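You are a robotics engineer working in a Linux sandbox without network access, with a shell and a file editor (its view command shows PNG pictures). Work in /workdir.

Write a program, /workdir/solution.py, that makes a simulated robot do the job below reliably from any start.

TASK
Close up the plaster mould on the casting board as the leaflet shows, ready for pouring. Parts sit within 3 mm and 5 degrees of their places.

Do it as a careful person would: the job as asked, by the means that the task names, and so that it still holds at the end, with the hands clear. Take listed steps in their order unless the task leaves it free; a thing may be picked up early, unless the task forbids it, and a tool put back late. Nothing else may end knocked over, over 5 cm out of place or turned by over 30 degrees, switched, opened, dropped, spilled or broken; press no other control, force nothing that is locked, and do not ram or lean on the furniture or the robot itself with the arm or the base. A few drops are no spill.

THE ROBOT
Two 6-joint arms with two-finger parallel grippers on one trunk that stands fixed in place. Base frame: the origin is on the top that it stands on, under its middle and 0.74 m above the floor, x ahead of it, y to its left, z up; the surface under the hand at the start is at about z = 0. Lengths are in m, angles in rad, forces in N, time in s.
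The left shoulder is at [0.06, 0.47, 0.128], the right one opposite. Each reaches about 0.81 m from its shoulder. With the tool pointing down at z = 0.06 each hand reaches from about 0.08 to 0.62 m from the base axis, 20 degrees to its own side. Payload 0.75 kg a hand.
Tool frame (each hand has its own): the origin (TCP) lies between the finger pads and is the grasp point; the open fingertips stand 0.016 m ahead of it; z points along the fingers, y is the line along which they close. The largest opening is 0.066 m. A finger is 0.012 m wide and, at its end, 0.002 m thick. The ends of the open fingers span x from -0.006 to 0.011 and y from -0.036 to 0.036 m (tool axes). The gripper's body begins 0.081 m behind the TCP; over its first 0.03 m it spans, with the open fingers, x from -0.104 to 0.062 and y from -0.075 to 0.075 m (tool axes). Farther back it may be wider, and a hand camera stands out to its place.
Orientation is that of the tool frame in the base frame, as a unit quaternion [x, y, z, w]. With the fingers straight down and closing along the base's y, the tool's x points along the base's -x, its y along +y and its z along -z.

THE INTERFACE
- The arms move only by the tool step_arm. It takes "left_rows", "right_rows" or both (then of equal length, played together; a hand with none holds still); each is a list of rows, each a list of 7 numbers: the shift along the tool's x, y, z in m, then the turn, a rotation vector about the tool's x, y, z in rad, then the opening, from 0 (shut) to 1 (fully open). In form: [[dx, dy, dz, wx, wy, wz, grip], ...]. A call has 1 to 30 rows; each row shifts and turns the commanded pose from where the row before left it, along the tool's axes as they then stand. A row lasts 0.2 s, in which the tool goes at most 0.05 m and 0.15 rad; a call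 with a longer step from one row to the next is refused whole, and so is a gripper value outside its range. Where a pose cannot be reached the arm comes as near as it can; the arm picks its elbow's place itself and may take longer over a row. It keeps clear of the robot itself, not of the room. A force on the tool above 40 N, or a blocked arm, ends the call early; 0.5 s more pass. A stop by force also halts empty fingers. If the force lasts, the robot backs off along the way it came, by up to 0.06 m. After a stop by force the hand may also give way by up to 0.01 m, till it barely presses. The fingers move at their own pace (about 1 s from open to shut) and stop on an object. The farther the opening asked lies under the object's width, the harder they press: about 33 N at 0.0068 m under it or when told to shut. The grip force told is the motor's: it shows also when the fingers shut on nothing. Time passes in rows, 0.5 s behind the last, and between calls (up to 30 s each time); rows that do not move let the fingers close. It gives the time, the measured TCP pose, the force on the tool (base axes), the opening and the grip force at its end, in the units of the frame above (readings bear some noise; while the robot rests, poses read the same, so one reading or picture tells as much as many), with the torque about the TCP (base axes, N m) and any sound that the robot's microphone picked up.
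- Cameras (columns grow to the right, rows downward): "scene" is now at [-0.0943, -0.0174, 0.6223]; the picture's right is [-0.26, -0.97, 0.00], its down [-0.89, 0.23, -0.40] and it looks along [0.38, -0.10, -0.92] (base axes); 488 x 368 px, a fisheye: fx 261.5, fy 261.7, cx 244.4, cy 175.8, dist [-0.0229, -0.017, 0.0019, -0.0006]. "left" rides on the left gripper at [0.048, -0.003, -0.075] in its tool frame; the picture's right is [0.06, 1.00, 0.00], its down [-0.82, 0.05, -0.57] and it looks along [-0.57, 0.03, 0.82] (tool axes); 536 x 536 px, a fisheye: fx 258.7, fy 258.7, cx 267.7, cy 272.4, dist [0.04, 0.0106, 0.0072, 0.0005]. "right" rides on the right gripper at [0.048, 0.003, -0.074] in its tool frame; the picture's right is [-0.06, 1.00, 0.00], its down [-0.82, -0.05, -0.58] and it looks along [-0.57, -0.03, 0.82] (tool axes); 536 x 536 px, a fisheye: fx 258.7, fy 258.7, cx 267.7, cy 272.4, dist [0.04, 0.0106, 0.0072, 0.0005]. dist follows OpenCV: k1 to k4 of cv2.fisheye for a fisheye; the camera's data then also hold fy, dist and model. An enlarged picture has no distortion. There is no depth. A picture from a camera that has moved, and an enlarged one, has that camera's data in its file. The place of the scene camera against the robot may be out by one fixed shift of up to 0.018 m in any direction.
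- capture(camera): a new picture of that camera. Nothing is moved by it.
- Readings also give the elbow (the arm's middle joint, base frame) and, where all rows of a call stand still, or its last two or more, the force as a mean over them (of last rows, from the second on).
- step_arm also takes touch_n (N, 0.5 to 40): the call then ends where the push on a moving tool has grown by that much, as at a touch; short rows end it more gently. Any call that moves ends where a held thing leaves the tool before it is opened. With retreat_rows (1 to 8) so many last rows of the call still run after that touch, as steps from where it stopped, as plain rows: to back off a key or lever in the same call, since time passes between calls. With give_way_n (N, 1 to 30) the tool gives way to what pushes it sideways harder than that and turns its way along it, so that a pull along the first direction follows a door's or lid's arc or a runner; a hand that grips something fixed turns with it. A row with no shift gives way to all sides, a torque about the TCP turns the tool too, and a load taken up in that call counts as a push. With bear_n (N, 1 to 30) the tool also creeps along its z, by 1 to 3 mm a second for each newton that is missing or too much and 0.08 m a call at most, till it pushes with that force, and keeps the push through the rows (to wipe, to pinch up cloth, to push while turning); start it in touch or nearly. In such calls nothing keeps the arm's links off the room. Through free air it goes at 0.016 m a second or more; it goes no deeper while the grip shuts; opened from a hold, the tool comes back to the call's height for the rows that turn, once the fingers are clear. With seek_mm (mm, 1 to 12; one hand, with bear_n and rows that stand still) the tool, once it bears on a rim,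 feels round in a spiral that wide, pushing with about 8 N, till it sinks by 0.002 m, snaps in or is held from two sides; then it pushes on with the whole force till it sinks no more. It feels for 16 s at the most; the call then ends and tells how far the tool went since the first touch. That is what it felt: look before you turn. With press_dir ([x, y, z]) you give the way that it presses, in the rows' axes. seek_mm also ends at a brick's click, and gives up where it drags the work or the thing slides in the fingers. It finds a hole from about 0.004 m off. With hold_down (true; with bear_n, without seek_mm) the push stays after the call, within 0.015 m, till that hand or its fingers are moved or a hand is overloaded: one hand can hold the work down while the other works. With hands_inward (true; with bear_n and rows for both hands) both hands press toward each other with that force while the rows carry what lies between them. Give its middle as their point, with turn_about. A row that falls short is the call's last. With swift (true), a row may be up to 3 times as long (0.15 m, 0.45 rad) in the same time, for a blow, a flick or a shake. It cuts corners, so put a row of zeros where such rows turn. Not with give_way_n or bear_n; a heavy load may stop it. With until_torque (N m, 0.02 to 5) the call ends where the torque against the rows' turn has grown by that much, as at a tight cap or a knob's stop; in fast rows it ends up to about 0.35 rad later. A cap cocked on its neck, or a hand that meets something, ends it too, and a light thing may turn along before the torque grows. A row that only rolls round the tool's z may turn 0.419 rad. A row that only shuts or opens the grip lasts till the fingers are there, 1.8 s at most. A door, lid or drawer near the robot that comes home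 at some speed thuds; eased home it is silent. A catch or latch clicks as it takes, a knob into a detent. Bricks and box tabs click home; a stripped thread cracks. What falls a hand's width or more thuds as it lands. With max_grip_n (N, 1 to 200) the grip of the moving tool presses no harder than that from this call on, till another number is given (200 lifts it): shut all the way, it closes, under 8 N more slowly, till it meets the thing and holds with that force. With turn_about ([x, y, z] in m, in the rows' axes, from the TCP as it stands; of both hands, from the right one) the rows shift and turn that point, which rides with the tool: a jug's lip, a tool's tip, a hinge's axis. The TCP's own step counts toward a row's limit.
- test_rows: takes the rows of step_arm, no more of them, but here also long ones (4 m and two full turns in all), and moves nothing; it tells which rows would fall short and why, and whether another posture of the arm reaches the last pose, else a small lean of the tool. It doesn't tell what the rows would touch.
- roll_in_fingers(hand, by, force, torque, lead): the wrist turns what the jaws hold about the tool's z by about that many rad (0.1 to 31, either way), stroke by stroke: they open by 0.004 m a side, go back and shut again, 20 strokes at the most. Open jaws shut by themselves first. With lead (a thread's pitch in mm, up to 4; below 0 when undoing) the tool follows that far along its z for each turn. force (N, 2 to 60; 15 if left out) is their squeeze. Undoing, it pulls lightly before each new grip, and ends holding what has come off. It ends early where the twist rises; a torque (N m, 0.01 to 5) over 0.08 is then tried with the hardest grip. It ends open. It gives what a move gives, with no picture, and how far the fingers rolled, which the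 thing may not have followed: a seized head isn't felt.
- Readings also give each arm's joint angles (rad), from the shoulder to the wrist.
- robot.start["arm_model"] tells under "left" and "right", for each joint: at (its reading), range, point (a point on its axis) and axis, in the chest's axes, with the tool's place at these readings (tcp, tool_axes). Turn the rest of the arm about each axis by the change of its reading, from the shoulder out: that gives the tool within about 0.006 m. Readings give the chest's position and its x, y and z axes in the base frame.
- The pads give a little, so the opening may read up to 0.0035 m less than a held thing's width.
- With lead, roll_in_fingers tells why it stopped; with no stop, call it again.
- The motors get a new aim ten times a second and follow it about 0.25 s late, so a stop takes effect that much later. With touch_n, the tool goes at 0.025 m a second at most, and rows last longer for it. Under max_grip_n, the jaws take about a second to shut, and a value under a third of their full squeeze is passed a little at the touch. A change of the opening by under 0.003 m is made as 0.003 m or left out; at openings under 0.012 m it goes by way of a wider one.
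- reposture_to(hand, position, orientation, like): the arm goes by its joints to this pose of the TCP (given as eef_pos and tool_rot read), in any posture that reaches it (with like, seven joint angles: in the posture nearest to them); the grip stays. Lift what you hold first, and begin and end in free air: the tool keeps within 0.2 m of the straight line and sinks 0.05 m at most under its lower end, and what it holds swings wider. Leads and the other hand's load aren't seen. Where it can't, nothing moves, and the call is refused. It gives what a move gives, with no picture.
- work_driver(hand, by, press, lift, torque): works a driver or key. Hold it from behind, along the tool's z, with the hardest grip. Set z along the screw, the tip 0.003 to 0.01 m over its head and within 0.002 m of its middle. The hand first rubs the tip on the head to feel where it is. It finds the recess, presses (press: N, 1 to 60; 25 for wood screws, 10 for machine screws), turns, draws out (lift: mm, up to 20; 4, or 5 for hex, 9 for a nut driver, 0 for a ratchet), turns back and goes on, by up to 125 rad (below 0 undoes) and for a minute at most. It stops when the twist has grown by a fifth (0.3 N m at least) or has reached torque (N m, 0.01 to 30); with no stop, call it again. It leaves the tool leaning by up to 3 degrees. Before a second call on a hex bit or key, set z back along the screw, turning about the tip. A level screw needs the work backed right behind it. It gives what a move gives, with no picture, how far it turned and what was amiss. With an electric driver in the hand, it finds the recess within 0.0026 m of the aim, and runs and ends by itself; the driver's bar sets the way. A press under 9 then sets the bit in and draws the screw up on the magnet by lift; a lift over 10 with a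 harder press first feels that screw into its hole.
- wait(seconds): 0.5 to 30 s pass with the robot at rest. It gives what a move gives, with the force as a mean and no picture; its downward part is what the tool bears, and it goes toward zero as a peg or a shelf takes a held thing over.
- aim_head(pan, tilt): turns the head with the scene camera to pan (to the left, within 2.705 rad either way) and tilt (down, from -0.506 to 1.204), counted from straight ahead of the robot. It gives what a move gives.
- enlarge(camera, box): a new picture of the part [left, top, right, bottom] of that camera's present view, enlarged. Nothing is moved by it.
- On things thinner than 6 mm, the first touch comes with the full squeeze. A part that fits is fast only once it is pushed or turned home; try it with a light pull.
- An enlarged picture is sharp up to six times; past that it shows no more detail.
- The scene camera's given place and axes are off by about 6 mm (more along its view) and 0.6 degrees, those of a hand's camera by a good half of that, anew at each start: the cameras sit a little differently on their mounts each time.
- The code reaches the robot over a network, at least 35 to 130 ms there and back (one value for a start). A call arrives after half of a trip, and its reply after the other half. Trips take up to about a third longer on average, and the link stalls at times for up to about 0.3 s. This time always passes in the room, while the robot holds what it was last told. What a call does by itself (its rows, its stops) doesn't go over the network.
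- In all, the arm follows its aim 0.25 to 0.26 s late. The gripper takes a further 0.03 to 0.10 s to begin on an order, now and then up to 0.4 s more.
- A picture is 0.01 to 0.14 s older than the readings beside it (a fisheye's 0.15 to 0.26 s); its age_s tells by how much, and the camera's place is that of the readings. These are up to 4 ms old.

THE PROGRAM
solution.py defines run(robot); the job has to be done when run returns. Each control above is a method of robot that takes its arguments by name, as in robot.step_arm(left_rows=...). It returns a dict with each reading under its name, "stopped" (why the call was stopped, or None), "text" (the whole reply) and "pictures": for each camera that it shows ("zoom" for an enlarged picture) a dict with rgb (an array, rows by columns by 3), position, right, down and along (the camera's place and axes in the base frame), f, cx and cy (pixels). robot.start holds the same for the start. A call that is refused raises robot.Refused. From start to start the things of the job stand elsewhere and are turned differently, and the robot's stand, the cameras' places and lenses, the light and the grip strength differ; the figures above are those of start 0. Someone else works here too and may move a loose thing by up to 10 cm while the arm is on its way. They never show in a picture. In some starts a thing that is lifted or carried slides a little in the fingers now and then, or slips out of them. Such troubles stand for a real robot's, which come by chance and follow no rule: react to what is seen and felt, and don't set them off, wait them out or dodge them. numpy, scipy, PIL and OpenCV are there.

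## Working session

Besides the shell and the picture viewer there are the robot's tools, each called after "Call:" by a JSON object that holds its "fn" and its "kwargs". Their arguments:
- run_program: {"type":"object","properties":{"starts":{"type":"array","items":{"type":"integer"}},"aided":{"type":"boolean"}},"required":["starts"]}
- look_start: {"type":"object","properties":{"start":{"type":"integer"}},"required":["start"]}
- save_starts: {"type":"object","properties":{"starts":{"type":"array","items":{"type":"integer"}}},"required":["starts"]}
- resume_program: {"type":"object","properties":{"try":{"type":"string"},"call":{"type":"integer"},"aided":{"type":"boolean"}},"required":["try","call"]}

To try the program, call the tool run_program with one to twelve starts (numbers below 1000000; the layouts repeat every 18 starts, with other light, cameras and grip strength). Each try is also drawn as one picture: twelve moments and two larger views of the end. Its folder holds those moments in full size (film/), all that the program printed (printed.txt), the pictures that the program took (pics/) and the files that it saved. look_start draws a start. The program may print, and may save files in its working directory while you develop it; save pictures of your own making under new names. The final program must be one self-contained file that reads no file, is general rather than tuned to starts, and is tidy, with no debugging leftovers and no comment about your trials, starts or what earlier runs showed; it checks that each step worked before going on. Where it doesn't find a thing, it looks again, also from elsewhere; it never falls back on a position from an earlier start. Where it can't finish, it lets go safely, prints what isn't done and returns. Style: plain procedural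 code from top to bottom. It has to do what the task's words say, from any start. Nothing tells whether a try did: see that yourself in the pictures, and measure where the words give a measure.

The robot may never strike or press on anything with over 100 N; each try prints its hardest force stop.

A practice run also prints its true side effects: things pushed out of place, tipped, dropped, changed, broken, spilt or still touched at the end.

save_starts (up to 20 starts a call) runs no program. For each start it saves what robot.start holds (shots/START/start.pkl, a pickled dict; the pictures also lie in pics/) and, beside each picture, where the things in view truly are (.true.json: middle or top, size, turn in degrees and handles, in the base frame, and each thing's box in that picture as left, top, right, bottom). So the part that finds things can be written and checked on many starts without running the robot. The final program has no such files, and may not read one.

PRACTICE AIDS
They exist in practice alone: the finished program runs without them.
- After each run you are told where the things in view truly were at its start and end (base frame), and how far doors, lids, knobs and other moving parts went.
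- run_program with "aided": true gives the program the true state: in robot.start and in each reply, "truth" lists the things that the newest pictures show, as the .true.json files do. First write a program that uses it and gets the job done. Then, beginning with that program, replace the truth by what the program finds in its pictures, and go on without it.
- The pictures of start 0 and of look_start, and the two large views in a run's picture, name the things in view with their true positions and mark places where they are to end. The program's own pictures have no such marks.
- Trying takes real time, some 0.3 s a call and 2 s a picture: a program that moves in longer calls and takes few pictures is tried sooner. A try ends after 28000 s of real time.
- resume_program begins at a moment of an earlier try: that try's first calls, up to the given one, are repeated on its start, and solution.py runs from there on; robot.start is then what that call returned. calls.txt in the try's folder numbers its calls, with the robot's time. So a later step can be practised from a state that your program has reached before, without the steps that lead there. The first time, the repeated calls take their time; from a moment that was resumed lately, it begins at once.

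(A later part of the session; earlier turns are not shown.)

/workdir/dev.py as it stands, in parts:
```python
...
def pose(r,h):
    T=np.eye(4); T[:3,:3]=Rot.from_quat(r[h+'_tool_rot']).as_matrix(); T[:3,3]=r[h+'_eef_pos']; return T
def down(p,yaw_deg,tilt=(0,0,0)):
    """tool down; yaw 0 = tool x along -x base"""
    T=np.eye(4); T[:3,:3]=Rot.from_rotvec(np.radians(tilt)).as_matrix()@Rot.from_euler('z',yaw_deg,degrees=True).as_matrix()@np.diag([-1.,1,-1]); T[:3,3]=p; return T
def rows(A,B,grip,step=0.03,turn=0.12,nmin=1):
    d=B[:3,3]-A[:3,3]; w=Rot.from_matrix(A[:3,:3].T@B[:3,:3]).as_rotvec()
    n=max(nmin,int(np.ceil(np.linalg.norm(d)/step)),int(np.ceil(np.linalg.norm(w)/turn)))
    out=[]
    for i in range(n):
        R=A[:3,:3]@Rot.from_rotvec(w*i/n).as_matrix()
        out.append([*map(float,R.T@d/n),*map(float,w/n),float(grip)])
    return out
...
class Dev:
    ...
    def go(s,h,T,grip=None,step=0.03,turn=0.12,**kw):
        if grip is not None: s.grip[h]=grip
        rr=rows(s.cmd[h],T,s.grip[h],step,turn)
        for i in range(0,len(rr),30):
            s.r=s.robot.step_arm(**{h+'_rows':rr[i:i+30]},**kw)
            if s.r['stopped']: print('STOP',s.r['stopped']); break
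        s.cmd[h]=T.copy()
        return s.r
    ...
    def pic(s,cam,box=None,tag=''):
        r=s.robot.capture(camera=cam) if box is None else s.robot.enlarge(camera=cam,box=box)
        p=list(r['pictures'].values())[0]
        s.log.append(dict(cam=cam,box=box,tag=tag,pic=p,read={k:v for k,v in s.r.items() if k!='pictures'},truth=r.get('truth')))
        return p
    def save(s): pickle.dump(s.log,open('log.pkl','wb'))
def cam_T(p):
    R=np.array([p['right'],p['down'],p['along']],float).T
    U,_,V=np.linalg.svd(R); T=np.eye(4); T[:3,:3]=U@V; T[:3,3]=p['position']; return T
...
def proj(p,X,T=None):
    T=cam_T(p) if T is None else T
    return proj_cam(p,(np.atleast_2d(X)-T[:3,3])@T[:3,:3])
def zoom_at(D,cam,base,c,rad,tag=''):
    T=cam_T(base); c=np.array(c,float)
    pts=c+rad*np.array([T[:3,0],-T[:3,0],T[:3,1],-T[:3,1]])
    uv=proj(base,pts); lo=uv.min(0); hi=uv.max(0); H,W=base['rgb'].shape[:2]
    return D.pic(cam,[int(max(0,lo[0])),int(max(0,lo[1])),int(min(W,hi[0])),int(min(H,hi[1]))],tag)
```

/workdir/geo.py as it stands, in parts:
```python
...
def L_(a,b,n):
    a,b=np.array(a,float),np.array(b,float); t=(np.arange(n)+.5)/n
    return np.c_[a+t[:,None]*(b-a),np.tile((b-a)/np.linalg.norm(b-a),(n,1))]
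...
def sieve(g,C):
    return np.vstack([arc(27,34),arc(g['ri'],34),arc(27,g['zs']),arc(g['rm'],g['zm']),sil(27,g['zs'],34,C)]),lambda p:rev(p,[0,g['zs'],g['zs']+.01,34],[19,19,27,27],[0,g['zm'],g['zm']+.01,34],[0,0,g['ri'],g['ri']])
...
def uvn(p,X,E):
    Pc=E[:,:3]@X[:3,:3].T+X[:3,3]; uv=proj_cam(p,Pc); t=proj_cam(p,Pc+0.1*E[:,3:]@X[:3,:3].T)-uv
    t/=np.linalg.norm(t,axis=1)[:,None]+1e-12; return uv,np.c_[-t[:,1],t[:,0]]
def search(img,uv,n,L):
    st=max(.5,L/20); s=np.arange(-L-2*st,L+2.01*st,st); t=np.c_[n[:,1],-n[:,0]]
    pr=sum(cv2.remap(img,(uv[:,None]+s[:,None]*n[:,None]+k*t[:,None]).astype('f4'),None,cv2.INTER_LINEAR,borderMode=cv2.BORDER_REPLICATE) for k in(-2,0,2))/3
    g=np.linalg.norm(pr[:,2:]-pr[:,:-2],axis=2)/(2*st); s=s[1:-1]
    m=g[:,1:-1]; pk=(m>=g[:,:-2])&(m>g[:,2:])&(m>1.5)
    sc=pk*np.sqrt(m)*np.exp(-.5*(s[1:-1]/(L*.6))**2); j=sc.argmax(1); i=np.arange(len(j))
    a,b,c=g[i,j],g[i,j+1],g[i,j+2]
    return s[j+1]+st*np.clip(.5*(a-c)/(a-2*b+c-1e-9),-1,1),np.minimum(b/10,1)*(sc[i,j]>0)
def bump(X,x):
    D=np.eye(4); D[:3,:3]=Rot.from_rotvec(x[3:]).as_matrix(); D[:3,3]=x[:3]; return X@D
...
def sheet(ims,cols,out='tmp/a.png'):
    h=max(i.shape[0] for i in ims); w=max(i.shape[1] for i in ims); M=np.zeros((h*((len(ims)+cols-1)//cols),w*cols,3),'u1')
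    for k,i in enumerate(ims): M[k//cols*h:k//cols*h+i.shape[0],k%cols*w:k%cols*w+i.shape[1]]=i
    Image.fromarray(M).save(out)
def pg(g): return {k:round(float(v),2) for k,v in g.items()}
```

View /workdir/tmp/a.png

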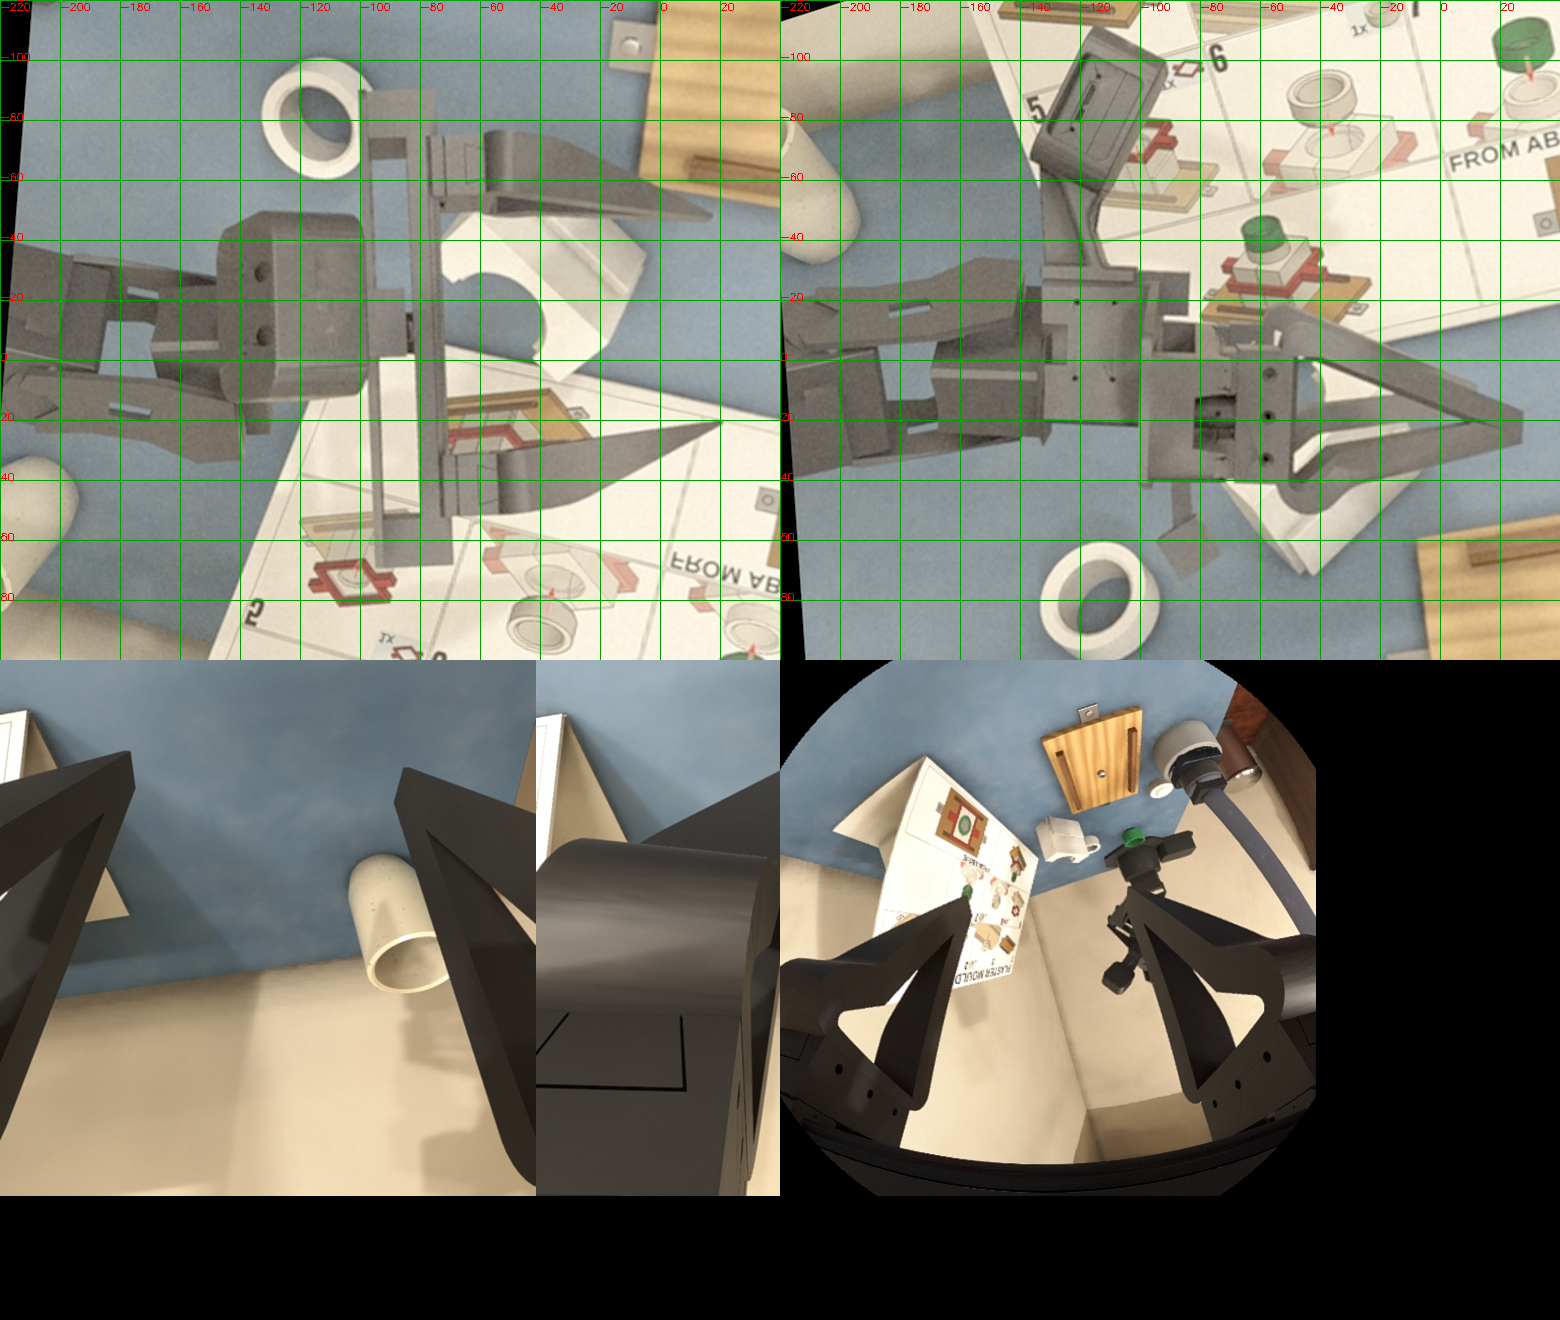

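```bash
cd /workdir; cat > m5.py <<'EOF'
from geo import *
from scipy.optimize import least_squares
L=pickle.load(open('runs/009_start9/log.pkl','rb'))
V=[]
for i,h in ((1,'left'),(3,'left'),(7,'right'),(9,'right')):
    l=L[i]; p=l['pic']; X=np.linalg.inv(cam_T(p))@pose(l['read'],h); X[:3,3]*=1000
    V.append((p,X,l['read'][h+'_width']*1000,h)); print(np.linalg.inv(X)[:3].ravel())
def edges(g,w):
    E=[]
    for s in(1,-1):
        y=w/2+g['y0']
        A=(g['xa'],s*y,16);B=(g['xb'],s*y,16)
        E+=[L_(A,B,10),L_(B,(g['xf'],s*(y+g['yf']),-24),30),L_((g['xa'],s*(y+g['t0']),16),(g['xn'],s*(y+g['t1']),-9),25)]
    return np.vstack(E)
g=dict(y0=0.,xa=7.5,xb=-2.5,xf=-18.,yf=1.,t0=1.,xn=15.,t1=9.)
off={'left':np.zeros(3),'right':np.zeros(3)}
free=['y0','xb','xf','yf','t0','t1']
def pack(): return np.r_[[g[k] for k in free],off['left'],off['right']]
def unpack(x):
    G={**g,**dict(zip(free,x))}; n=len(free); G['xa']=5-G['xb']; return G,{'left':x[n:n+3],'right':x[n+3:]}
for Lr in (40,40,30,20,15,10,6,4,3,3):
    T=[]
    for p,X,w,h in V:
        img=p.setdefault('img',cv2.GaussianBlur(np.minimum(p['rgb'].astype('f4'),255),(0,0),1))
        uv,n=uvn(p,bump(X,np.r_[off[h],0,0,0]),edges(g,w)); r,wt=search(img,uv,n,Lr); wt=wt*((uv>5)&(uv<530)).all(1); T.append((uv+r[:,None]*n,n,wt))
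    def res(x):
        G,o=unpack(x); return np.concatenate([((uvn(p,bump(X,np.r_[o[h],0,0,0]),edges(G,w))[0]-t)*n).sum(1)*wt for (p,X,w,h),(t,n,wt) in zip(V,T)]+[(x-pack())*(3 if Lr>15 else .3)*np.r_[np.ones(len(free))*(5 if Lr>15 else 1),np.ones(6)]])
    s=least_squares(res,pack(),loss='soft_l1',f_scale=Lr*.15); g,off=unpack(s.x)
print(pg(g),off,np.abs(s.fun).mean())
ims=[]
for p,X,w,h in V:
    im=(255*(p['rgb']/255.)**.6).astype('u1')
    for u in uvn(p,bump(X,np.r_[off[h],0,0,0]),edges(g,w))[0]: cv2.circle(im,tuple(int(round(a*8)) for a in u),9,(255,0,255),-1,cv2.LINE_AA,3)
    ims.append(im)
sheet(ims+[L[2]['pic']['rgb'],L[4]['pic']['rgb']],3)
EOF
python3 m5.py
```

```text
[  0.0572  -0.8164  -0.5746  48.2648   0.9984   0.047    0.0327  -2.3725   0.0003  -0.5756   0.8178 -74.7868]
[  0.0569  -0.8167  -0.5742  48.0873   0.9984   0.0468   0.0324  -2.5571   0.0004  -0.5751   0.8181 -74.3831]
[ -0.0611  -0.8171  -0.5732  47.9634   0.9981  -0.0495  -0.0359   2.9994   0.001   -0.5743   0.8186 -74.4891]
[ -0.0608  -0.8166  -0.574   48.3264   0.9981  -0.0501  -0.0344   2.8469  -0.0006  -0.575    0.8181 -74.5891]
{'y0': -0.19, 'xa': 6.28, 'xb': -1.28, 'xf': -15.83, 'yf': 4.11, 't0': 8.24, 'xn': 15.0, 't1': 9.76} {'left': array([-3.6219,  1.2582,  4.801 ]), 'right': array([-4.9329, -0.2497,  2.1246])} 0.41354640981372437
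```

View /workdir/tmp/a.png

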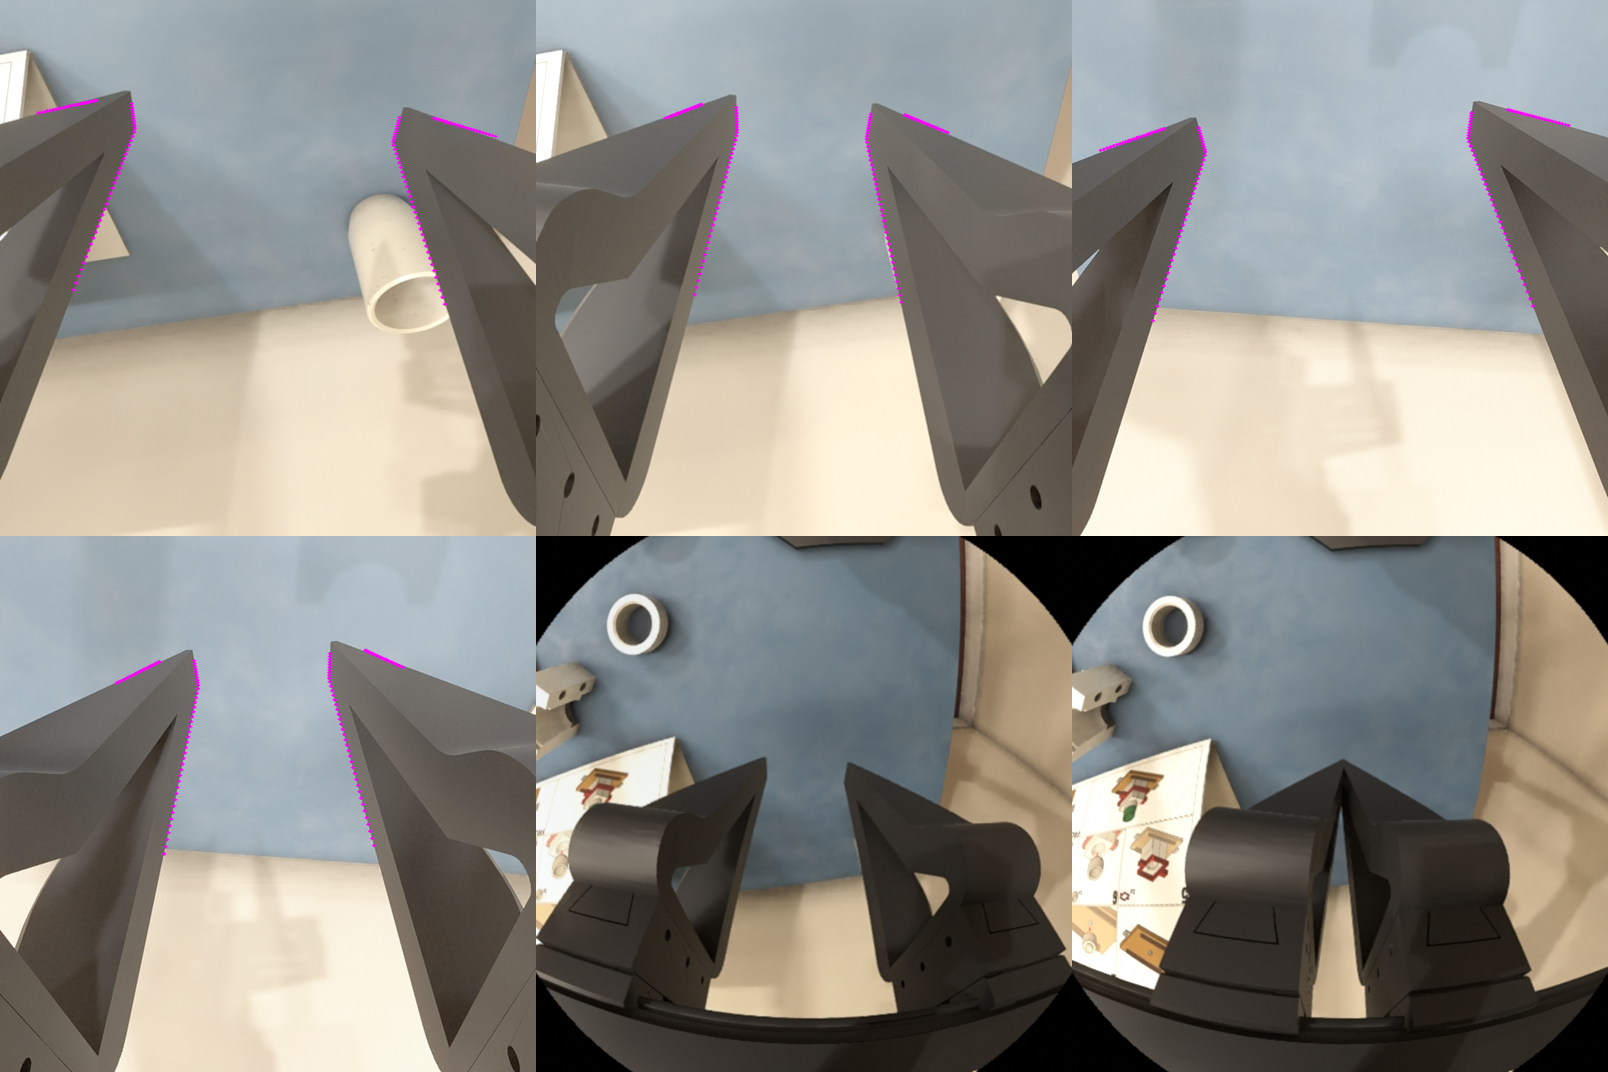

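```bash
cd /workdir; sed -i "s/t0=1.,xn/t0=1.3,xn/; s/free=\['y0','xb','xf','yf','t0','t1'\]/free=['y0','xb','xf','yf','t1']/" m5.py; cat >> m5.py <<'EOF'
O=[]
for s in range(18):
    d=pickle.load(open(f'shots/{s}/start.pkl','rb'))
    for h in ('left','right'):
        p=d['pictures'][h]; X=np.linalg.inv(cam_T(p))@pose(d,h); X[:3,3]*=1000; E=edges(g,d[h+'_width']*1000)
        img=cv2.GaussianBlur(p['rgb'].astype('f4'),(0,0),.8); o=np.array([-2.,0,3])
        for Lr in (25,20,12,8,5,3,3):
            uv,n=uvn(p,bump(X,np.r_[o,0,0,0]),E); r,wt=search(img,uv,n,Lr); t=uv+r[:,None]*n
            q=least_squares(lambda x:np.r_[((uvn(p,bump(X,np.r_[x,0,0,0]),E)[0]-t)*n).sum(1)*wt,(x-o)*.3],o,loss='soft_l1',f_scale=Lr*.1); o=q.x
        O.append(np.r_[o,np.abs(q.fun).mean()])
O=np.array(O); print(O.reshape(-1,16).round(1)); print(np.median(O[::2],0),np.median(O[1::2],0),O.std(0))
EOF
python3 m5.py | tail -11
```

```text
{'y0': -0.01, 'xa': 7.66, 'xb': -2.66, 'xf': -16.24, 'yf': 3.76, 't0': 1.3, 'xn': 15.0, 't1': 6.75} {'left': array([-2.7449,  1.2517,  5.3423]), 'right': array([-3.992 , -0.2563,  2.7828])} 0.5838168490401323
[[-3.6  2.3  6.4  0.3 -0.1  1.3 -4.5  0.5 -0.9  1.2 -0.7  0.4 -6.7  1.6  3.5  0.2]
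 [-1.1  0.5  2.8  0.4  3.9  1.7 -0.3  0.5  0.8 -0.5  2.2  0.4 -4.1  1.6  3.8  0.3]
 [ 0.4  3.2 -0.2  0.3  3.2  2.  -0.5  0.5  0.1 -0.9 -0.2  0.4  7.2  2.6 -0.4  0.5]
 [ 1.6 -1.7  3.9  0.4 -1.6 -0.3  3.5  0.4  1.3  0.7 -3.3  0.4 -1.4 -0.5  5.5  0.4]
 [-4.8 -1.5 -0.9  0.5  1.  -2.9 -1.2  0.4 -2.3  1.2  5.1  0.3 -3.7  0.2  1.7  0.2]
 [ 1.6  1.  -2.7  0.4 -0.2 -3.1  3.   0.4  1.   0.7 -1.7  0.4  4.3 -3.6 -9.1  0.4]
 [ 1.7  2.4 -2.5  0.4  1.9 -1.7 -2.5  0.4  4.5 -0.4 -8.2  0.4 -1.8 -2.8  5.8  0.3]
 [ 5.7  2.1 -3.3  0.5 -2.   1.1  1.7  0.3 -1.7  0.1 -3.5  0.4  1.8  0.  -4.8  0.4]
 [ 1.  -1.8 -0.8  0.5  1.   0.8  2.   0.4 -0.7  0.5 -0.9  0.4 -2.2 -1.6  3.9  0.3]]
[ 0.6118  0.5989 -0.8623  0.3775] [-0.1704  0.1021  1.7097  0.3927] [2.9226 1.7201 3.6741 0.0736]
```

```bash
cd /workdir; cat > m6.py <<'EOF'
from geo import *
import json
gb=dict(L=100.,W=65.,H=12.,rh=9.4,ri=45.,ro=55.3,cv=4.,ch=3.,rl=75.2,tz=4.,tl=122.,tw=11.6,pr=6.,ph=9.4,pc=2.,pt=4.)
gf=dict(a=46.6,b=54.6,ia=36.6,ib=44.6,c=2.5,cv=2.5,cb=2.5,hw=10.6,h0=0.,h1=14.); gs=dict(ri=24.,zs=8.,rm=18.,zm=10.)
def hit(p,uv,z):
    T=cam_T(p); K=np.array([[p['f'],0,p['cx']],[0,p['fy'],p['cy']],[0,0,1]])
    n=cv2.fisheye.undistortPoints(np.array(uv,float).reshape(-1,1,2),K,np.array(p['dist'])).reshape(-1,2)
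    d=np.c_[n,np.ones(len(n))]@T[:3,:3].T; return T[:3,3]+d*((z-T[2,3])/d[:,2])[:,None]
for s in range(18):
    d=pickle.load(open(f'shots/{s}/start.pkl','rb')); p=d['pictures']['scene']; t=json.load(open(f'shots/{s}/pics/000_scene.true.json'))['things']
    g=np.stack(np.meshgrid(np.arange(-.1,.3,.001),np.arange(-.45,.5,.001),indexing='ij'),-1)
    def top(z): return cv2.remap(p['rgb'],proj(p,np.c_[g.reshape(-1,2),np.full(g.size//2,z)]).astype('f4').reshape(g.shape),None,1).astype(float)+1
    def blob(m):
        n,l,st,_=cv2.connectedComponentsWithStats(m.astype('u1')); return g[l==1+st[1:,4].argmax()]
    im=top(.012); r,gg,b=np.moveaxis(im,2,0)
    m=(r>1.25*b)&(gg>.55*r)&(gg<.9*r)&(g[...,0]>.03)&(g[...,0]<.24)&(np.abs(g[...,1])<.17)&(b<.7*r)
    m=cv2.morphologyEx(m.astype('u1'),cv2.MORPH_OPEN,np.ones((5,5)))
    (cx,cy),(w,h),a=cv2.minAreaRect((blob(m)*1000).astype('f4'))
    fr=[x for x in t if 'frame' in x['name']][0]['centre']; sv=[x for x in t if 'sieve' in x['name']][0]['centre']
    im=top(.007); r,gg,b=np.moveaxis(im,2,0); f=blob((r>1.7*gg)&(np.linalg.norm(g-fr[:2],axis=2)<.095)).mean(0)-fr[:2]
    im=top(.02); r,gg,b=np.moveaxis(im,2,0); q=blob(cv2.morphologyEx(((gg>1.2*r)&(gg>1.15*b)&(np.linalg.norm(g-sv[:2],axis=2)<.06)).astype('u1'),cv2.MORPH_CLOSE,np.ones((31,31)))).mean(0)-sv[:2]
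    print(s,'board',(np.array([cx,cy])-(f+q)*500).round(0),round((a+45)%90-45,1),round(w),round(h),'camshift',(f*1000).round(),(q*1000).round())
EOF
python3 m6.py
```

```text
0 board [137.  -2.] 0.3 134 206 camshift [7. 3.] [ 7. 15.]
1 board [137.   3.] -0.3 205 134 camshift [-4. -0.] [-1.  8.]
2 board [135.  -1.] -0.5 203 133 camshift [ 8. 12.] [15. 17.]
3 board [137.  -2.] -0.7 199 130 camshift [ -6. -10.] [-1. -3.]
4 board [140.   4.] 0.3 134 205 camshift [ 23. -14.] [21. -4.]
5 board [137.   2.] 1.1 130 199 camshift [6. 6.] [-8. -1.]Traceback (most recent call last):
  File "/workdir/m6.py", line 21, in <module>
    im=top(.02); r,gg,b=np.moveaxis(im,2,0); q=blob(cv2.morphologyEx(((gg>1.2*r)&(gg>1.15*b)&(np.linalg.norm(g-sv[:2],axis=2)<.06)).astype('u1'),cv2.MORPH_CLOSE,np.ones((31,31)))).mean(0)-sv[:2]
                                               ~~~~^^^^^^^^^^^^^^^^^^^^^^^^^^^^^^^^^^^^^^^^^^^^^^^^^^^^^^^^^^^^^^^^^^^^^^^^^^^^^^^^^^^^^^^^^^^^^^^^^^^^^^^^^^^^^^^^^^^^^^^^^^^^^^^^
  File "/workdir/m6.py", line 14, in blob
    n,l,st,_=cv2.connectedComponentsWithStats(m.astype('u1')); return g[l==1+st[1:,4].argmax()]
                                                                             ~~~~~~~~~~~~~~~^^
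ValueError: attempt to get argmax of an empty sequence
```

```bash
cd /workdir; sed -i 's/(gg>1.2\*r)&(gg>1.15\*b)/(gg>1.1*r)\&(gg>1.1*b)/' m6.py; python3 m6.py | tail -12
```

```text
0 board [137.  -2.] 0.3 134 206 camshift [7. 3.] [ 7. 15.]
1 board [137.   3.] -0.3 205 134 camshift [-4. -0.] [-1.  8.]
2 board [135.  -1.] -0.5 203 133 camshift [ 8. 12.] [15. 17.]
3 board [137.  -2.] -0.7 199 130 camshift [ -6. -10.] [-1. -3.]
4 board [140.   4.] 0.3 134 205 camshift [ 23. -14.] [20. -4.]
5 board [137.   2.] 1.1 130 199 camshift [6. 6.] [-8. -1.]Traceback (most recent call last):
  File "/workdir/m6.py", line 21, in <module>
    im=top(.02); r,gg,b=np.moveaxis(im,2,0); q=blob(cv2.morphologyEx(((gg>1.1*r)&(gg>1.1*b)&(np.linalg.norm(g-sv[:2],axis=2)<.06)).astype('u1'),cv2.MORPH_CLOSE,np.ones((31,31)))).mean(0)-sv[:2]
                                               ~~~~^^^^^^^^^^^^^^^^^^^^^^^^^^^^^^^^^^^^^^^^^^^^^^^^^^^^^^^^^^^^^^^^^^^^^^^^^^^^^^^^^^^^^^^^^^^^^^^^^^^^^^^^^^^^^^^^^^^^^^^^^^^^^^^
  File "/workdir/m6.py", line 14, in blob
    n,l,st,_=cv2.connectedComponentsWithStats(m.astype('u1')); return g[l==1+st[1:,4].argmax()]
                                                                             ~~~~~~~~~~~~~~~^^
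ValueError: attempt to get argmax of an empty sequence
```

```bash
mkdir -p /workdir/src; cd /workdir; cat > src/00_head.py <<'EOF'
"""Close up the plaster mould: foot piece, left half, right half, keeper frame, collar, sieve."""
from types import SimpleNamespace

import cv2
import numpy as np
from scipy.spatial.transform import Rotation

MM = 0.001
DEG = np.pi / 180
UP = np.array([0.0, 0.0, 1.0])


# ---------------------------------------------------------------- poses

def pose(place=(0, 0, 0), turn=(0, 0, 0)):
    T = np.eye(4)
    T[:3, :3] = Rotation.from_rotvec(turn).as_matrix()
    T[:3, 3] = place
    return T


def upright(x, y, z=0.0, yaw=0.0):
    return pose((x, y, z), (0, 0, yaw))


def inverse(T):
    out = np.eye(4)
    out[:3, :3] = T[:3, :3].T
    out[:3, 3] = -T[:3, :3].T @ T[:3, 3]
    return out


def carried(T, points):
    return points @ T[:3, :3].T + T[:3, 3]


def shifted(T, by):
    out = T.copy()
    out[:3, 3] += by
    return out


def moved(T, step):
    """T shifted by step[:3] and turned by step[3:] about its own origin, along the outer axes."""
    out = shifted(T, step[:3])
    out[:3, :3] = Rotation.from_rotvec(step[3:]).as_matrix() @ T[:3, :3]
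    return out


def gap(A, B):
    """The step that moves A onto B."""
    return np.r_[B[:3, 3] - A[:3, 3], Rotation.from_matrix(B[:3, :3] @ A[:3, :3].T).as_rotvec()]


def yaw_of(T):
    return np.arctan2(T[1, 0] - T[0, 1], T[0, 0] + T[1, 1])


def tilt_of(T):
    return np.arccos(np.clip(T[2, 2], -1, 1))


def wrapped(angle):
    return (angle + np.pi) % (2 * np.pi) - np.pi


def norm(v):
    return float(np.linalg.norm(v))

EOF
cat > src/10_shapes.py <<'EOF'

# ---------------------------------------------------------------- shapes (drawn in mm)

def line(a, b):
    a, b = np.array(a, float), np.array(b, float)
    n = max(1, round(norm(b - a) / 2.5))
    along = (np.arange(n)[:, None] + 0.5) / n
    return np.c_[(a + along * (b - a)) * MM, np.tile((b - a) / norm(b - a), (n, 1))]


def chain(*corners):
    return np.vstack([line(a, b) for a, b in zip(corners, corners[1:])])


def oblong(x0, x1, y0, y1, z):
    return chain((x0, y0, z), (x1, y0, z), (x1, y1, z), (x0, y1, z), (x0, y0, z))


def block(x0, x1, y0, y1, z0, z1):
    posts = [line((x, y, z0), (x, y, z1)) for x in (x0, x1) for y in (y0, y1)]
    return np.vstack([oblong(x0, x1, y0, y1, z0), oblong(x0, x1, y0, y1, z1), *posts])


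def arc(radius, z, reach=np.pi):
    n = max(16, round(radius * reach))
    a = ((np.arange(n) + 0.5) / n * 2 - 1) * reach
    return np.c_[radius * MM * np.cos(a), radius * MM * np.sin(a), np.full(n, z * MM), -np.sin(a), np.cos(a), 0 * a]


def off_box(x, y, z, x0, x1, y0, y1, z0, z1):
    """How far points lie outside a box; below 0 inside."""
    flat = np.maximum(np.maximum(x0 - x, x - x1), np.maximum(y0 - y, y - y1))
    return np.maximum(flat, np.maximum(z0 - z, z - z1))


def off_drum(r, z, radius, z0, z1):
    return np.maximum(r - radius, np.maximum(z0 - z, z - z1))


def off_board(x, y, z):
    x, y = np.abs(x), np.abs(y)
    rails = np.maximum(off_box(x, y, z, 45, 55.2, -99, 75.2, 0, 21.4), 0.6 * (z - 21.4) - 0.8 * (x - 48))
    plate = np.minimum(off_box(x, y, z, -99, 65, -99, 100, 0, 12), off_box(x, y, z, -99, 11.6, -99, 122, 0, 4))
    return np.minimum(np.minimum(plate, rails), off_drum(np.hypot(x, y), z, np.minimum(6, 25.4 - z), 0, 21.4))


def off_half(x, y, z):
    r = np.hypot(x, y)
    body = np.minimum(off_box(x, y, z, 0, 36, -44, 44, 0, 78), off_box(x, y, z, 0, 42, -40, 40, 0, 41.5))
    bore = np.interp(z, (18.5, 18.6, 29.5, 70.9, 71), (25, 17.5, 22, 23.8, 27))
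    return np.maximum(body, bore - r)


def off_frame(x, y, z):
    x, y = np.abs(x), np.abs(y)
    window = np.minimum(36.6 - x, 44.6 - y) + np.maximum(np.abs(z - 7) - 4.5, 0)
    bars = np.maximum(off_box(x, y, z, -99, 46.6, -99, 54.6, 0, 14), window)
    return np.minimum(bars, off_box(x, y, z, 42, 76, -99, 10.6, 0, 14))


def off_foot(x, y, z):
    r = np.hypot(x, y)
    drum = np.minimum(off_drum(r, z, np.minimum(24, 41 - z), 0, 18), off_drum(r, z, np.minimum(14, 32.5 - z), 0, 22))
    return np.maximum(drum, -off_drum(r, z, 6.5, -9, 11))


def off_collar(x, y, z):
    r = np.hypot(x, y)
    drum = np.minimum(off_drum(r, z, 29, 6.5, 26), off_drum(r, z, np.minimum(26, 24.5 + z), 0, 26))
    return np.maximum(drum, np.maximum(20.4, z - 3.6) - r)


def off_sieve(x, y, z):
    r = np.hypot(x, y)
    drum = np.minimum(off_drum(r, z, 27, 8, 34), off_drum(r, z, np.minimum(19.5, 18 + z), 0, 34))
    return np.maximum(drum, -off_drum(r, z, 24, 11, 99))


def board_edges():
    edges = [block(-65, 65, -100, 100, 0, 12), arc(6, 12), arc(4, 21.4)]
    for s in (1, -1):
        section = [(45 * s, 12), (45 * s, 17.4), (48 * s, 21.4), (55.2 * s, 21.4), (55.2 * s, 12)]
        edges += [line((x, -75.2, z), (x, 75.2, z)) for x, z in section]
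        edges += [chain(*[(x, y, z) for x, z in section + section[:1]]) for y in (-75.2, 75.2)]
        edges.append(chain((-11.6, 100 * s, 4), (-11.6, 122 * s, 4), (11.6, 122 * s, 4), (11.6, 100 * s, 4)))
    return np.vstack(edges)


def half_edges():
    section = [(44, 0), (25, 0), (25, 18.5), (17.5, 18.5), (22, 29.5), (23.8, 71), (27, 71), (27, 78), (44, 78)]
    edges = [line((36, -44, 78), (36, 44, 78)), block(36, 42, -40, 40, 0, 41.5)]
    edges += [arc(r, z, np.pi / 2) for r, z in ((25, 0), (17.5, 18.5), (23.8, 71), (27, 78))]
    for s in (1, -1):
        edges.append(chain(*[(0, s * y, z) for y, z in section + section[:1]]))
        edges.append(chain((0, 44 * s, 0), (36, 44 * s, 0), (36, 44 * s, 78), (0, 44 * s, 78)))
    return np.vstack(edges)


def frame_edges():
    edges = [block(-46.6, 46.6, -54.6, 54.6, 0, 14), oblong(-39.1, 39.1, -47.1, 47.1, 14),
             oblong(-36.6, 36.6, -44.6, 44.6, 11.5), oblong(-36.6, 36.6, -44.6, 44.6, 2.5),
             block(46.6, 76, -10.6, 10.6, 0, 14), block(-76, -46.6, -10.6, 10.6, 0, 14)]
    edges = np.vstack(edges)
    seam = (np.abs(np.abs(edges[:, 0]) - 46.6 * MM) < 1e-6) & (np.abs(edges[:, 1]) < 10.5 * MM)
    return edges[~seam]


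def make_shape(off, edges, drums, colour, middle, height):
    """A solid: its distance function, sharp edges, round walls, colour and points on its skin."""
    grid = np.mgrid[-125:126:2.0, -125:126:2.0, 0.6:height:1.6].reshape(3, -1)
    depth = off(*grid)
    skin = grid.T[(depth < 0) & (depth > -1.7)] * MM
    skin = skin[np.random.default_rng(0).permutation(len(skin))[:500]]
    middle = np.array([middle, 0, height / 2]) * MM
    return SimpleNamespace(
        off=lambda p: off(p[..., 0] / MM, p[..., 1] / MM, p[..., 2] / MM) * MM,
        edges=np.vstack(edges), drums=drums, colour=colour, skin=skin, middle=middle, height=height * MM,
        radius=np.linalg.norm(skin - middle, axis=1).max() + 3 * MM)


SHAPES = {
    "board": make_shape(off_board, [board_edges()], [(6, 12, 19.4)], "wood", 0, 21.4),
    "foot": make_shape(off_foot, [arc(24, 0), arc(24, 17), arc(14, 18), arc(10.5, 22)], [(24, 0, 17)], "white", 0, 22),
    "half": make_shape(off_half, [half_edges()], [], "white", 21, 78),
    "frame": make_shape(off_frame, [frame_edges()], [], "red", 0, 14),
    "collar": make_shape(off_collar, [arc(29, 26), arc(29, 6.5), arc(22.4, 26), arc(20.4, 24), arc(20.4, 0), arc(26, 1.5)],
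                         [(29, 6.5, 26)], "white", 0, 26),
    "sieve": make_shape(off_sieve, [arc(27, 34), arc(24, 34), arc(27, 8), arc(18, 11.2)], [(27, 8, 34)], "green", 0, 34),
}


def shape_of(name):
    return SHAPES[name.split()[-1]]

EOF
cat > src/30_kin.py <<'EOF'

# ---------------------------------------------------------------- arm geometry

UPPER_ARM, FOREARM, HAND = 0.3059, 0.300, 0.1997
ELBOW_SET = np.arctan2(0.06, 0.3)
INWARD_SWING = 1.343            # farther in, the shoulder meets its own stand
FULL_OPENING = 0.066
CHAIN_TO_TOOL = np.array([[0.0, 0, 1], [0, 1, 0], [-1, 0, 0]])


def about(axis, angle):
    c, s = np.cos(angle), np.sin(angle)
    return np.array(([[1, 0, 0], [0, c, -s], [0, s, c]], [[c, 0, s], [0, 1, 0], [-s, 0, c]],
                     [[c, -s, 0], [s, c, 0], [0, 0, 1]])[axis])


def forward(arm, q):
    """Tool pose at the joint angles q, with a point on each joint's axis and that axis."""
    swing = about(2, q[0])
    elbow = arm.shoulder + swing @ about(1, q[1] + ELBOW_SET) @ UP * UPPER_ARM
    fore = swing @ about(1, q[1] + q[2] - np.pi / 2)
    wrist = elbow + fore[:, 0] * FOREARM
    rolled = fore @ about(0, q[3])
    T = np.eye(4)
    T[:3, :3] = rolled @ about(1, q[4]) @ about(0, q[5]) @ CHAIN_TO_TOOL
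    T[:3, 3] = wrist + HAND * T[:3, 2]
    points = np.array([arm.shoulder, arm.shoulder, elbow, wrist, wrist, wrist])
    return T, points, np.array([UP, swing[:, 1], swing[:, 1], fore[:, 0], rolled[:, 1], T[:3, 2]])


def joints_for(arm, T):
    v = T[:3, 3] - HAND * T[:3, 2] - arm.shoulder
    reach = norm(v)
    at_shoulder = np.arccos(np.clip((UPPER_ARM ** 2 + reach ** 2 - FOREARM ** 2) / (2 * UPPER_ARM * reach), -1, 1))
    bend = np.arccos(np.clip((reach ** 2 - UPPER_ARM ** 2 - FOREARM ** 2) / (2 * UPPER_ARM * FOREARM), -1, 1))
    q0 = np.arctan2(v[1], v[0])
    q1 = np.arctan2(np.hypot(v[0], v[1]), v[2]) - at_shoulder - ELBOW_SET
    q2 = bend + ELBOW_SET
    R = (about(2, q0) @ about(1, q1 + q2 - np.pi / 2)).T @ T[:3, :3] @ CHAIN_TO_TOOL.T
    return np.array([q0, q1, q2, np.arctan2(R[1, 0], -R[2, 0]), np.arccos(np.clip(R[0, 0], -1, 1)),
                     np.arctan2(R[0, 1], R[0, 2])])


def jacobian(arm, q):
    T, points, axes = forward(arm, q)
    return np.r_[np.cross(axes, T[:3, 3] - points).T, axes.T]


def joint_room(arm, q):
    """Angle left before the nearest joint limit or the stretched wrist, scaled to the swing's."""
    inward = -arm.side * q[0]
    return min(INWARD_SWING - inward, inward + 0.9, (q[1] + 1.7) / 2, (1.15 - q[1]) / 2, (q[2] - 0.6) / 3,
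               (3.0 - q[2]) / 2, (2.6 - abs(q[3])) / 2, (q[4] - 0.25) / 3, (2.1 - q[4]) / 2, (2.95 - abs(q[5])) / 3)

EOF
cat > build.sh <<'EOF'
#!/bin/bash
cd /workdir; cat src/*.py > core.py
EOF
chmod +x build.sh; ./build.sh
cat > solution.py <<'EOF'
import sys,re; sys.path.insert(0,'/workdir')
from dev import *
import core as C
from types import SimpleNamespace
def run(robot):
    D=Dev(robot); rng=np.random.default_rng(1)
    D.r=robot.aim_head(pan=0.0,tilt=1.2)
    b=D.pic('scene',None,'scene'); zoom_at(D,'scene',b,[0.137,0,0.01],0.15,'board')
    for t in robot.start['truth']:
        if t['name'].split()[-1] not in('leaflet','beaker'): zoom_at(D,'scene',b,t['centre'],0.1,t['name'])
    for h,sg in (('left',1),('right',-1)):
        arm=SimpleNamespace(side=sg,shoulder=np.array([.06,sg*.47,.128]))
        def goq(T):
            q0=C.joints_for(arm,D.cmd[h]); q1=C.joints_for(arm,T)
            Ts=[C.forward(arm,q0+(q1-q0)*t)[0] for t in np.linspace(0,1,8)]
            rr=[]
            for A,B in zip(Ts,Ts[1:]): rr+=rows(A,B,1,0.04,0.14)
            for i in range(0,len(rr),30):
                D.r=robot.step_arm(**{h+'_rows':rr[i:i+30]})
                if D.r['stopped'] or 'out of reach' in D.r['text']: print('STOP',D.r['text'])
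            D.cmd[h]=Ts[-1]
        home=down([0.25,sg*0.42,0.22],-sg*15)
        goq(home); D.pic(h,[140,180,400,440],'fingers')
        n=0
        while n<45:
            p=[rng.uniform(.1,.24),sg*rng.uniform(-.03,.3),rng.uniform(.13,.22)]
            T=down(p,rng.uniform(-180,180),(rng.normal()*20,rng.normal()*20,0)); q=C.joints_for(arm,T)
            cam=C.carried(T,np.array([.048,0,-.075])); v=np.array([.137,0,0])-cam; v=v@T[:3,:3]/np.linalg.norm(v)
            ext=C.carried(T,np.array([[-.11,0,-.1],[.06,0,-.08],[0,.08,-.08],[0,-.08,-.08],[0,0,-.2]]))
            if C.joint_room(arm,q)<0.03 or v@[-.57,0,.82]<.8 or v[0]<-.65 or ext[:,0].max()>.32 or ext[:,2].min()<.14 or ext[:,0].min()<.03: continue
            goq(T); n+=1; D.r=robot.wait(seconds=0.5); D.pic(h,None,'cal'); D.log[-1]['cmd']=D.cmd[h].copy()
            if n%9==0:
              for k in range(6):
                T=D.cmd[h].copy(); T[:3,3]+=rng.normal(size=3)*0.004; D.go(h,T); D.r=robot.wait(seconds=0.5); D.pic(h,None,'small'); D.log[-1]['cmd']=D.cmd[h].copy()
        goq(home)
    D.log.append(dict(tag='truth',truth=robot.start['truth']))
    D.save()
EOF
```

```text
(no output)
```

Call:
{"fn": "run_program", "kwargs": {"starts": [10,32], "aided": true}}

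```text
start 10: the program ran to its end; ended at 579 s after 468 calls; force stops 0; side effects: none; picture: runs/010_start10/film.png
truly, at the start (base frame, m): plaster foot piece middle [0.274, 0.454, 0.011], turned -73.0 degrees; mould half middle [0.209, -0.274, 0.039], turned -131.0 degrees; mould half middle [0.113, 0.207, 0.039], turned -117.0 degrees; red keeper frame middle [0.041, -0.247, 0.007], turned -109.0 degrees; pouring collar middle [0.269, 0.328, 0.013], turned -128.0 degrees; green cup sieve middle [0.178, 0.299, 0.017], turned 161.0 degrees; slip-cast beaker middle [0.52, 0.49, 0.048], turned -90.0 degrees; plaster mould leaflet middle [0.419, -0.044, 0.133], turned -87.0 degrees
truly, at the end (base frame, m): plaster foot piece middle [0.274, 0.454, 0.011], turned -73.0 degrees; mould half middle [0.209, -0.274, 0.039], turned -131.0 degrees; mould half middle [0.113, 0.207, 0.039], turned -117.0 degrees; red keeper frame middle [0.041, -0.247, 0.007], turned -109.0 degrees; pouring collar middle [0.269, 0.328, 0.013], turned -128.0 degrees; green cup sieve middle [0.178, 0.299, 0.017], turned 161.0 degrees; slip-cast beaker middle [0.52, 0.49, 0.048], turned -90.0 degrees; plaster mould leaflet middle [0.419, -0.044, 0.133], turned -87.0 degrees

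start 32: the program ran to its end; ended at 561 s after 468 calls; force stops 0; side effects: none; picture: runs/010_start32/film.png
truly, at the start (base frame, m): plaster foot piece middle [0.086, 0.169, 0.011], turned -46.0 degrees; mould half middle [0.213, -0.264, 0.039], turned -11.0 degrees; mould half middle [0.189, 0.172, 0.039], turned -110.0 degrees; red keeper frame middle [0.073, -0.237, 0.007], turned 73.0 degrees; pouring collar middle [0.197, 0.44, 0.013], turned 109.0 degrees; green cup sieve middle [0.127, 0.29, 0.017], turned -9.0 degrees; slip-cast beaker middle [0.52, 0.49, 0.048], turned -90.0 degrees
truly, at the end (base frame, m): plaster foot piece middle [0.086, 0.169, 0.011], turned -46.0 degrees; mould half middle [0.213, -0.264, 0.039], turned -11.0 degrees; mould half middle [0.265, 0.138, 0.039], turned -111.0 degrees; red keeper frame middle [0.073, -0.237, 0.007], turned 73.0 degrees; pouring collar middle [0.197, 0.44, 0.013], turned 109.0 degrees; green cup sieve middle [0.127, 0.29, 0.017], turned -9.0 degrees; slip-cast beaker middle [0.52, 0.49, 0.048], turned -90.0 degrees; plaster mould leaflet middle [0.432, 0.08, 0.133], turned -104.0 degrees
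```

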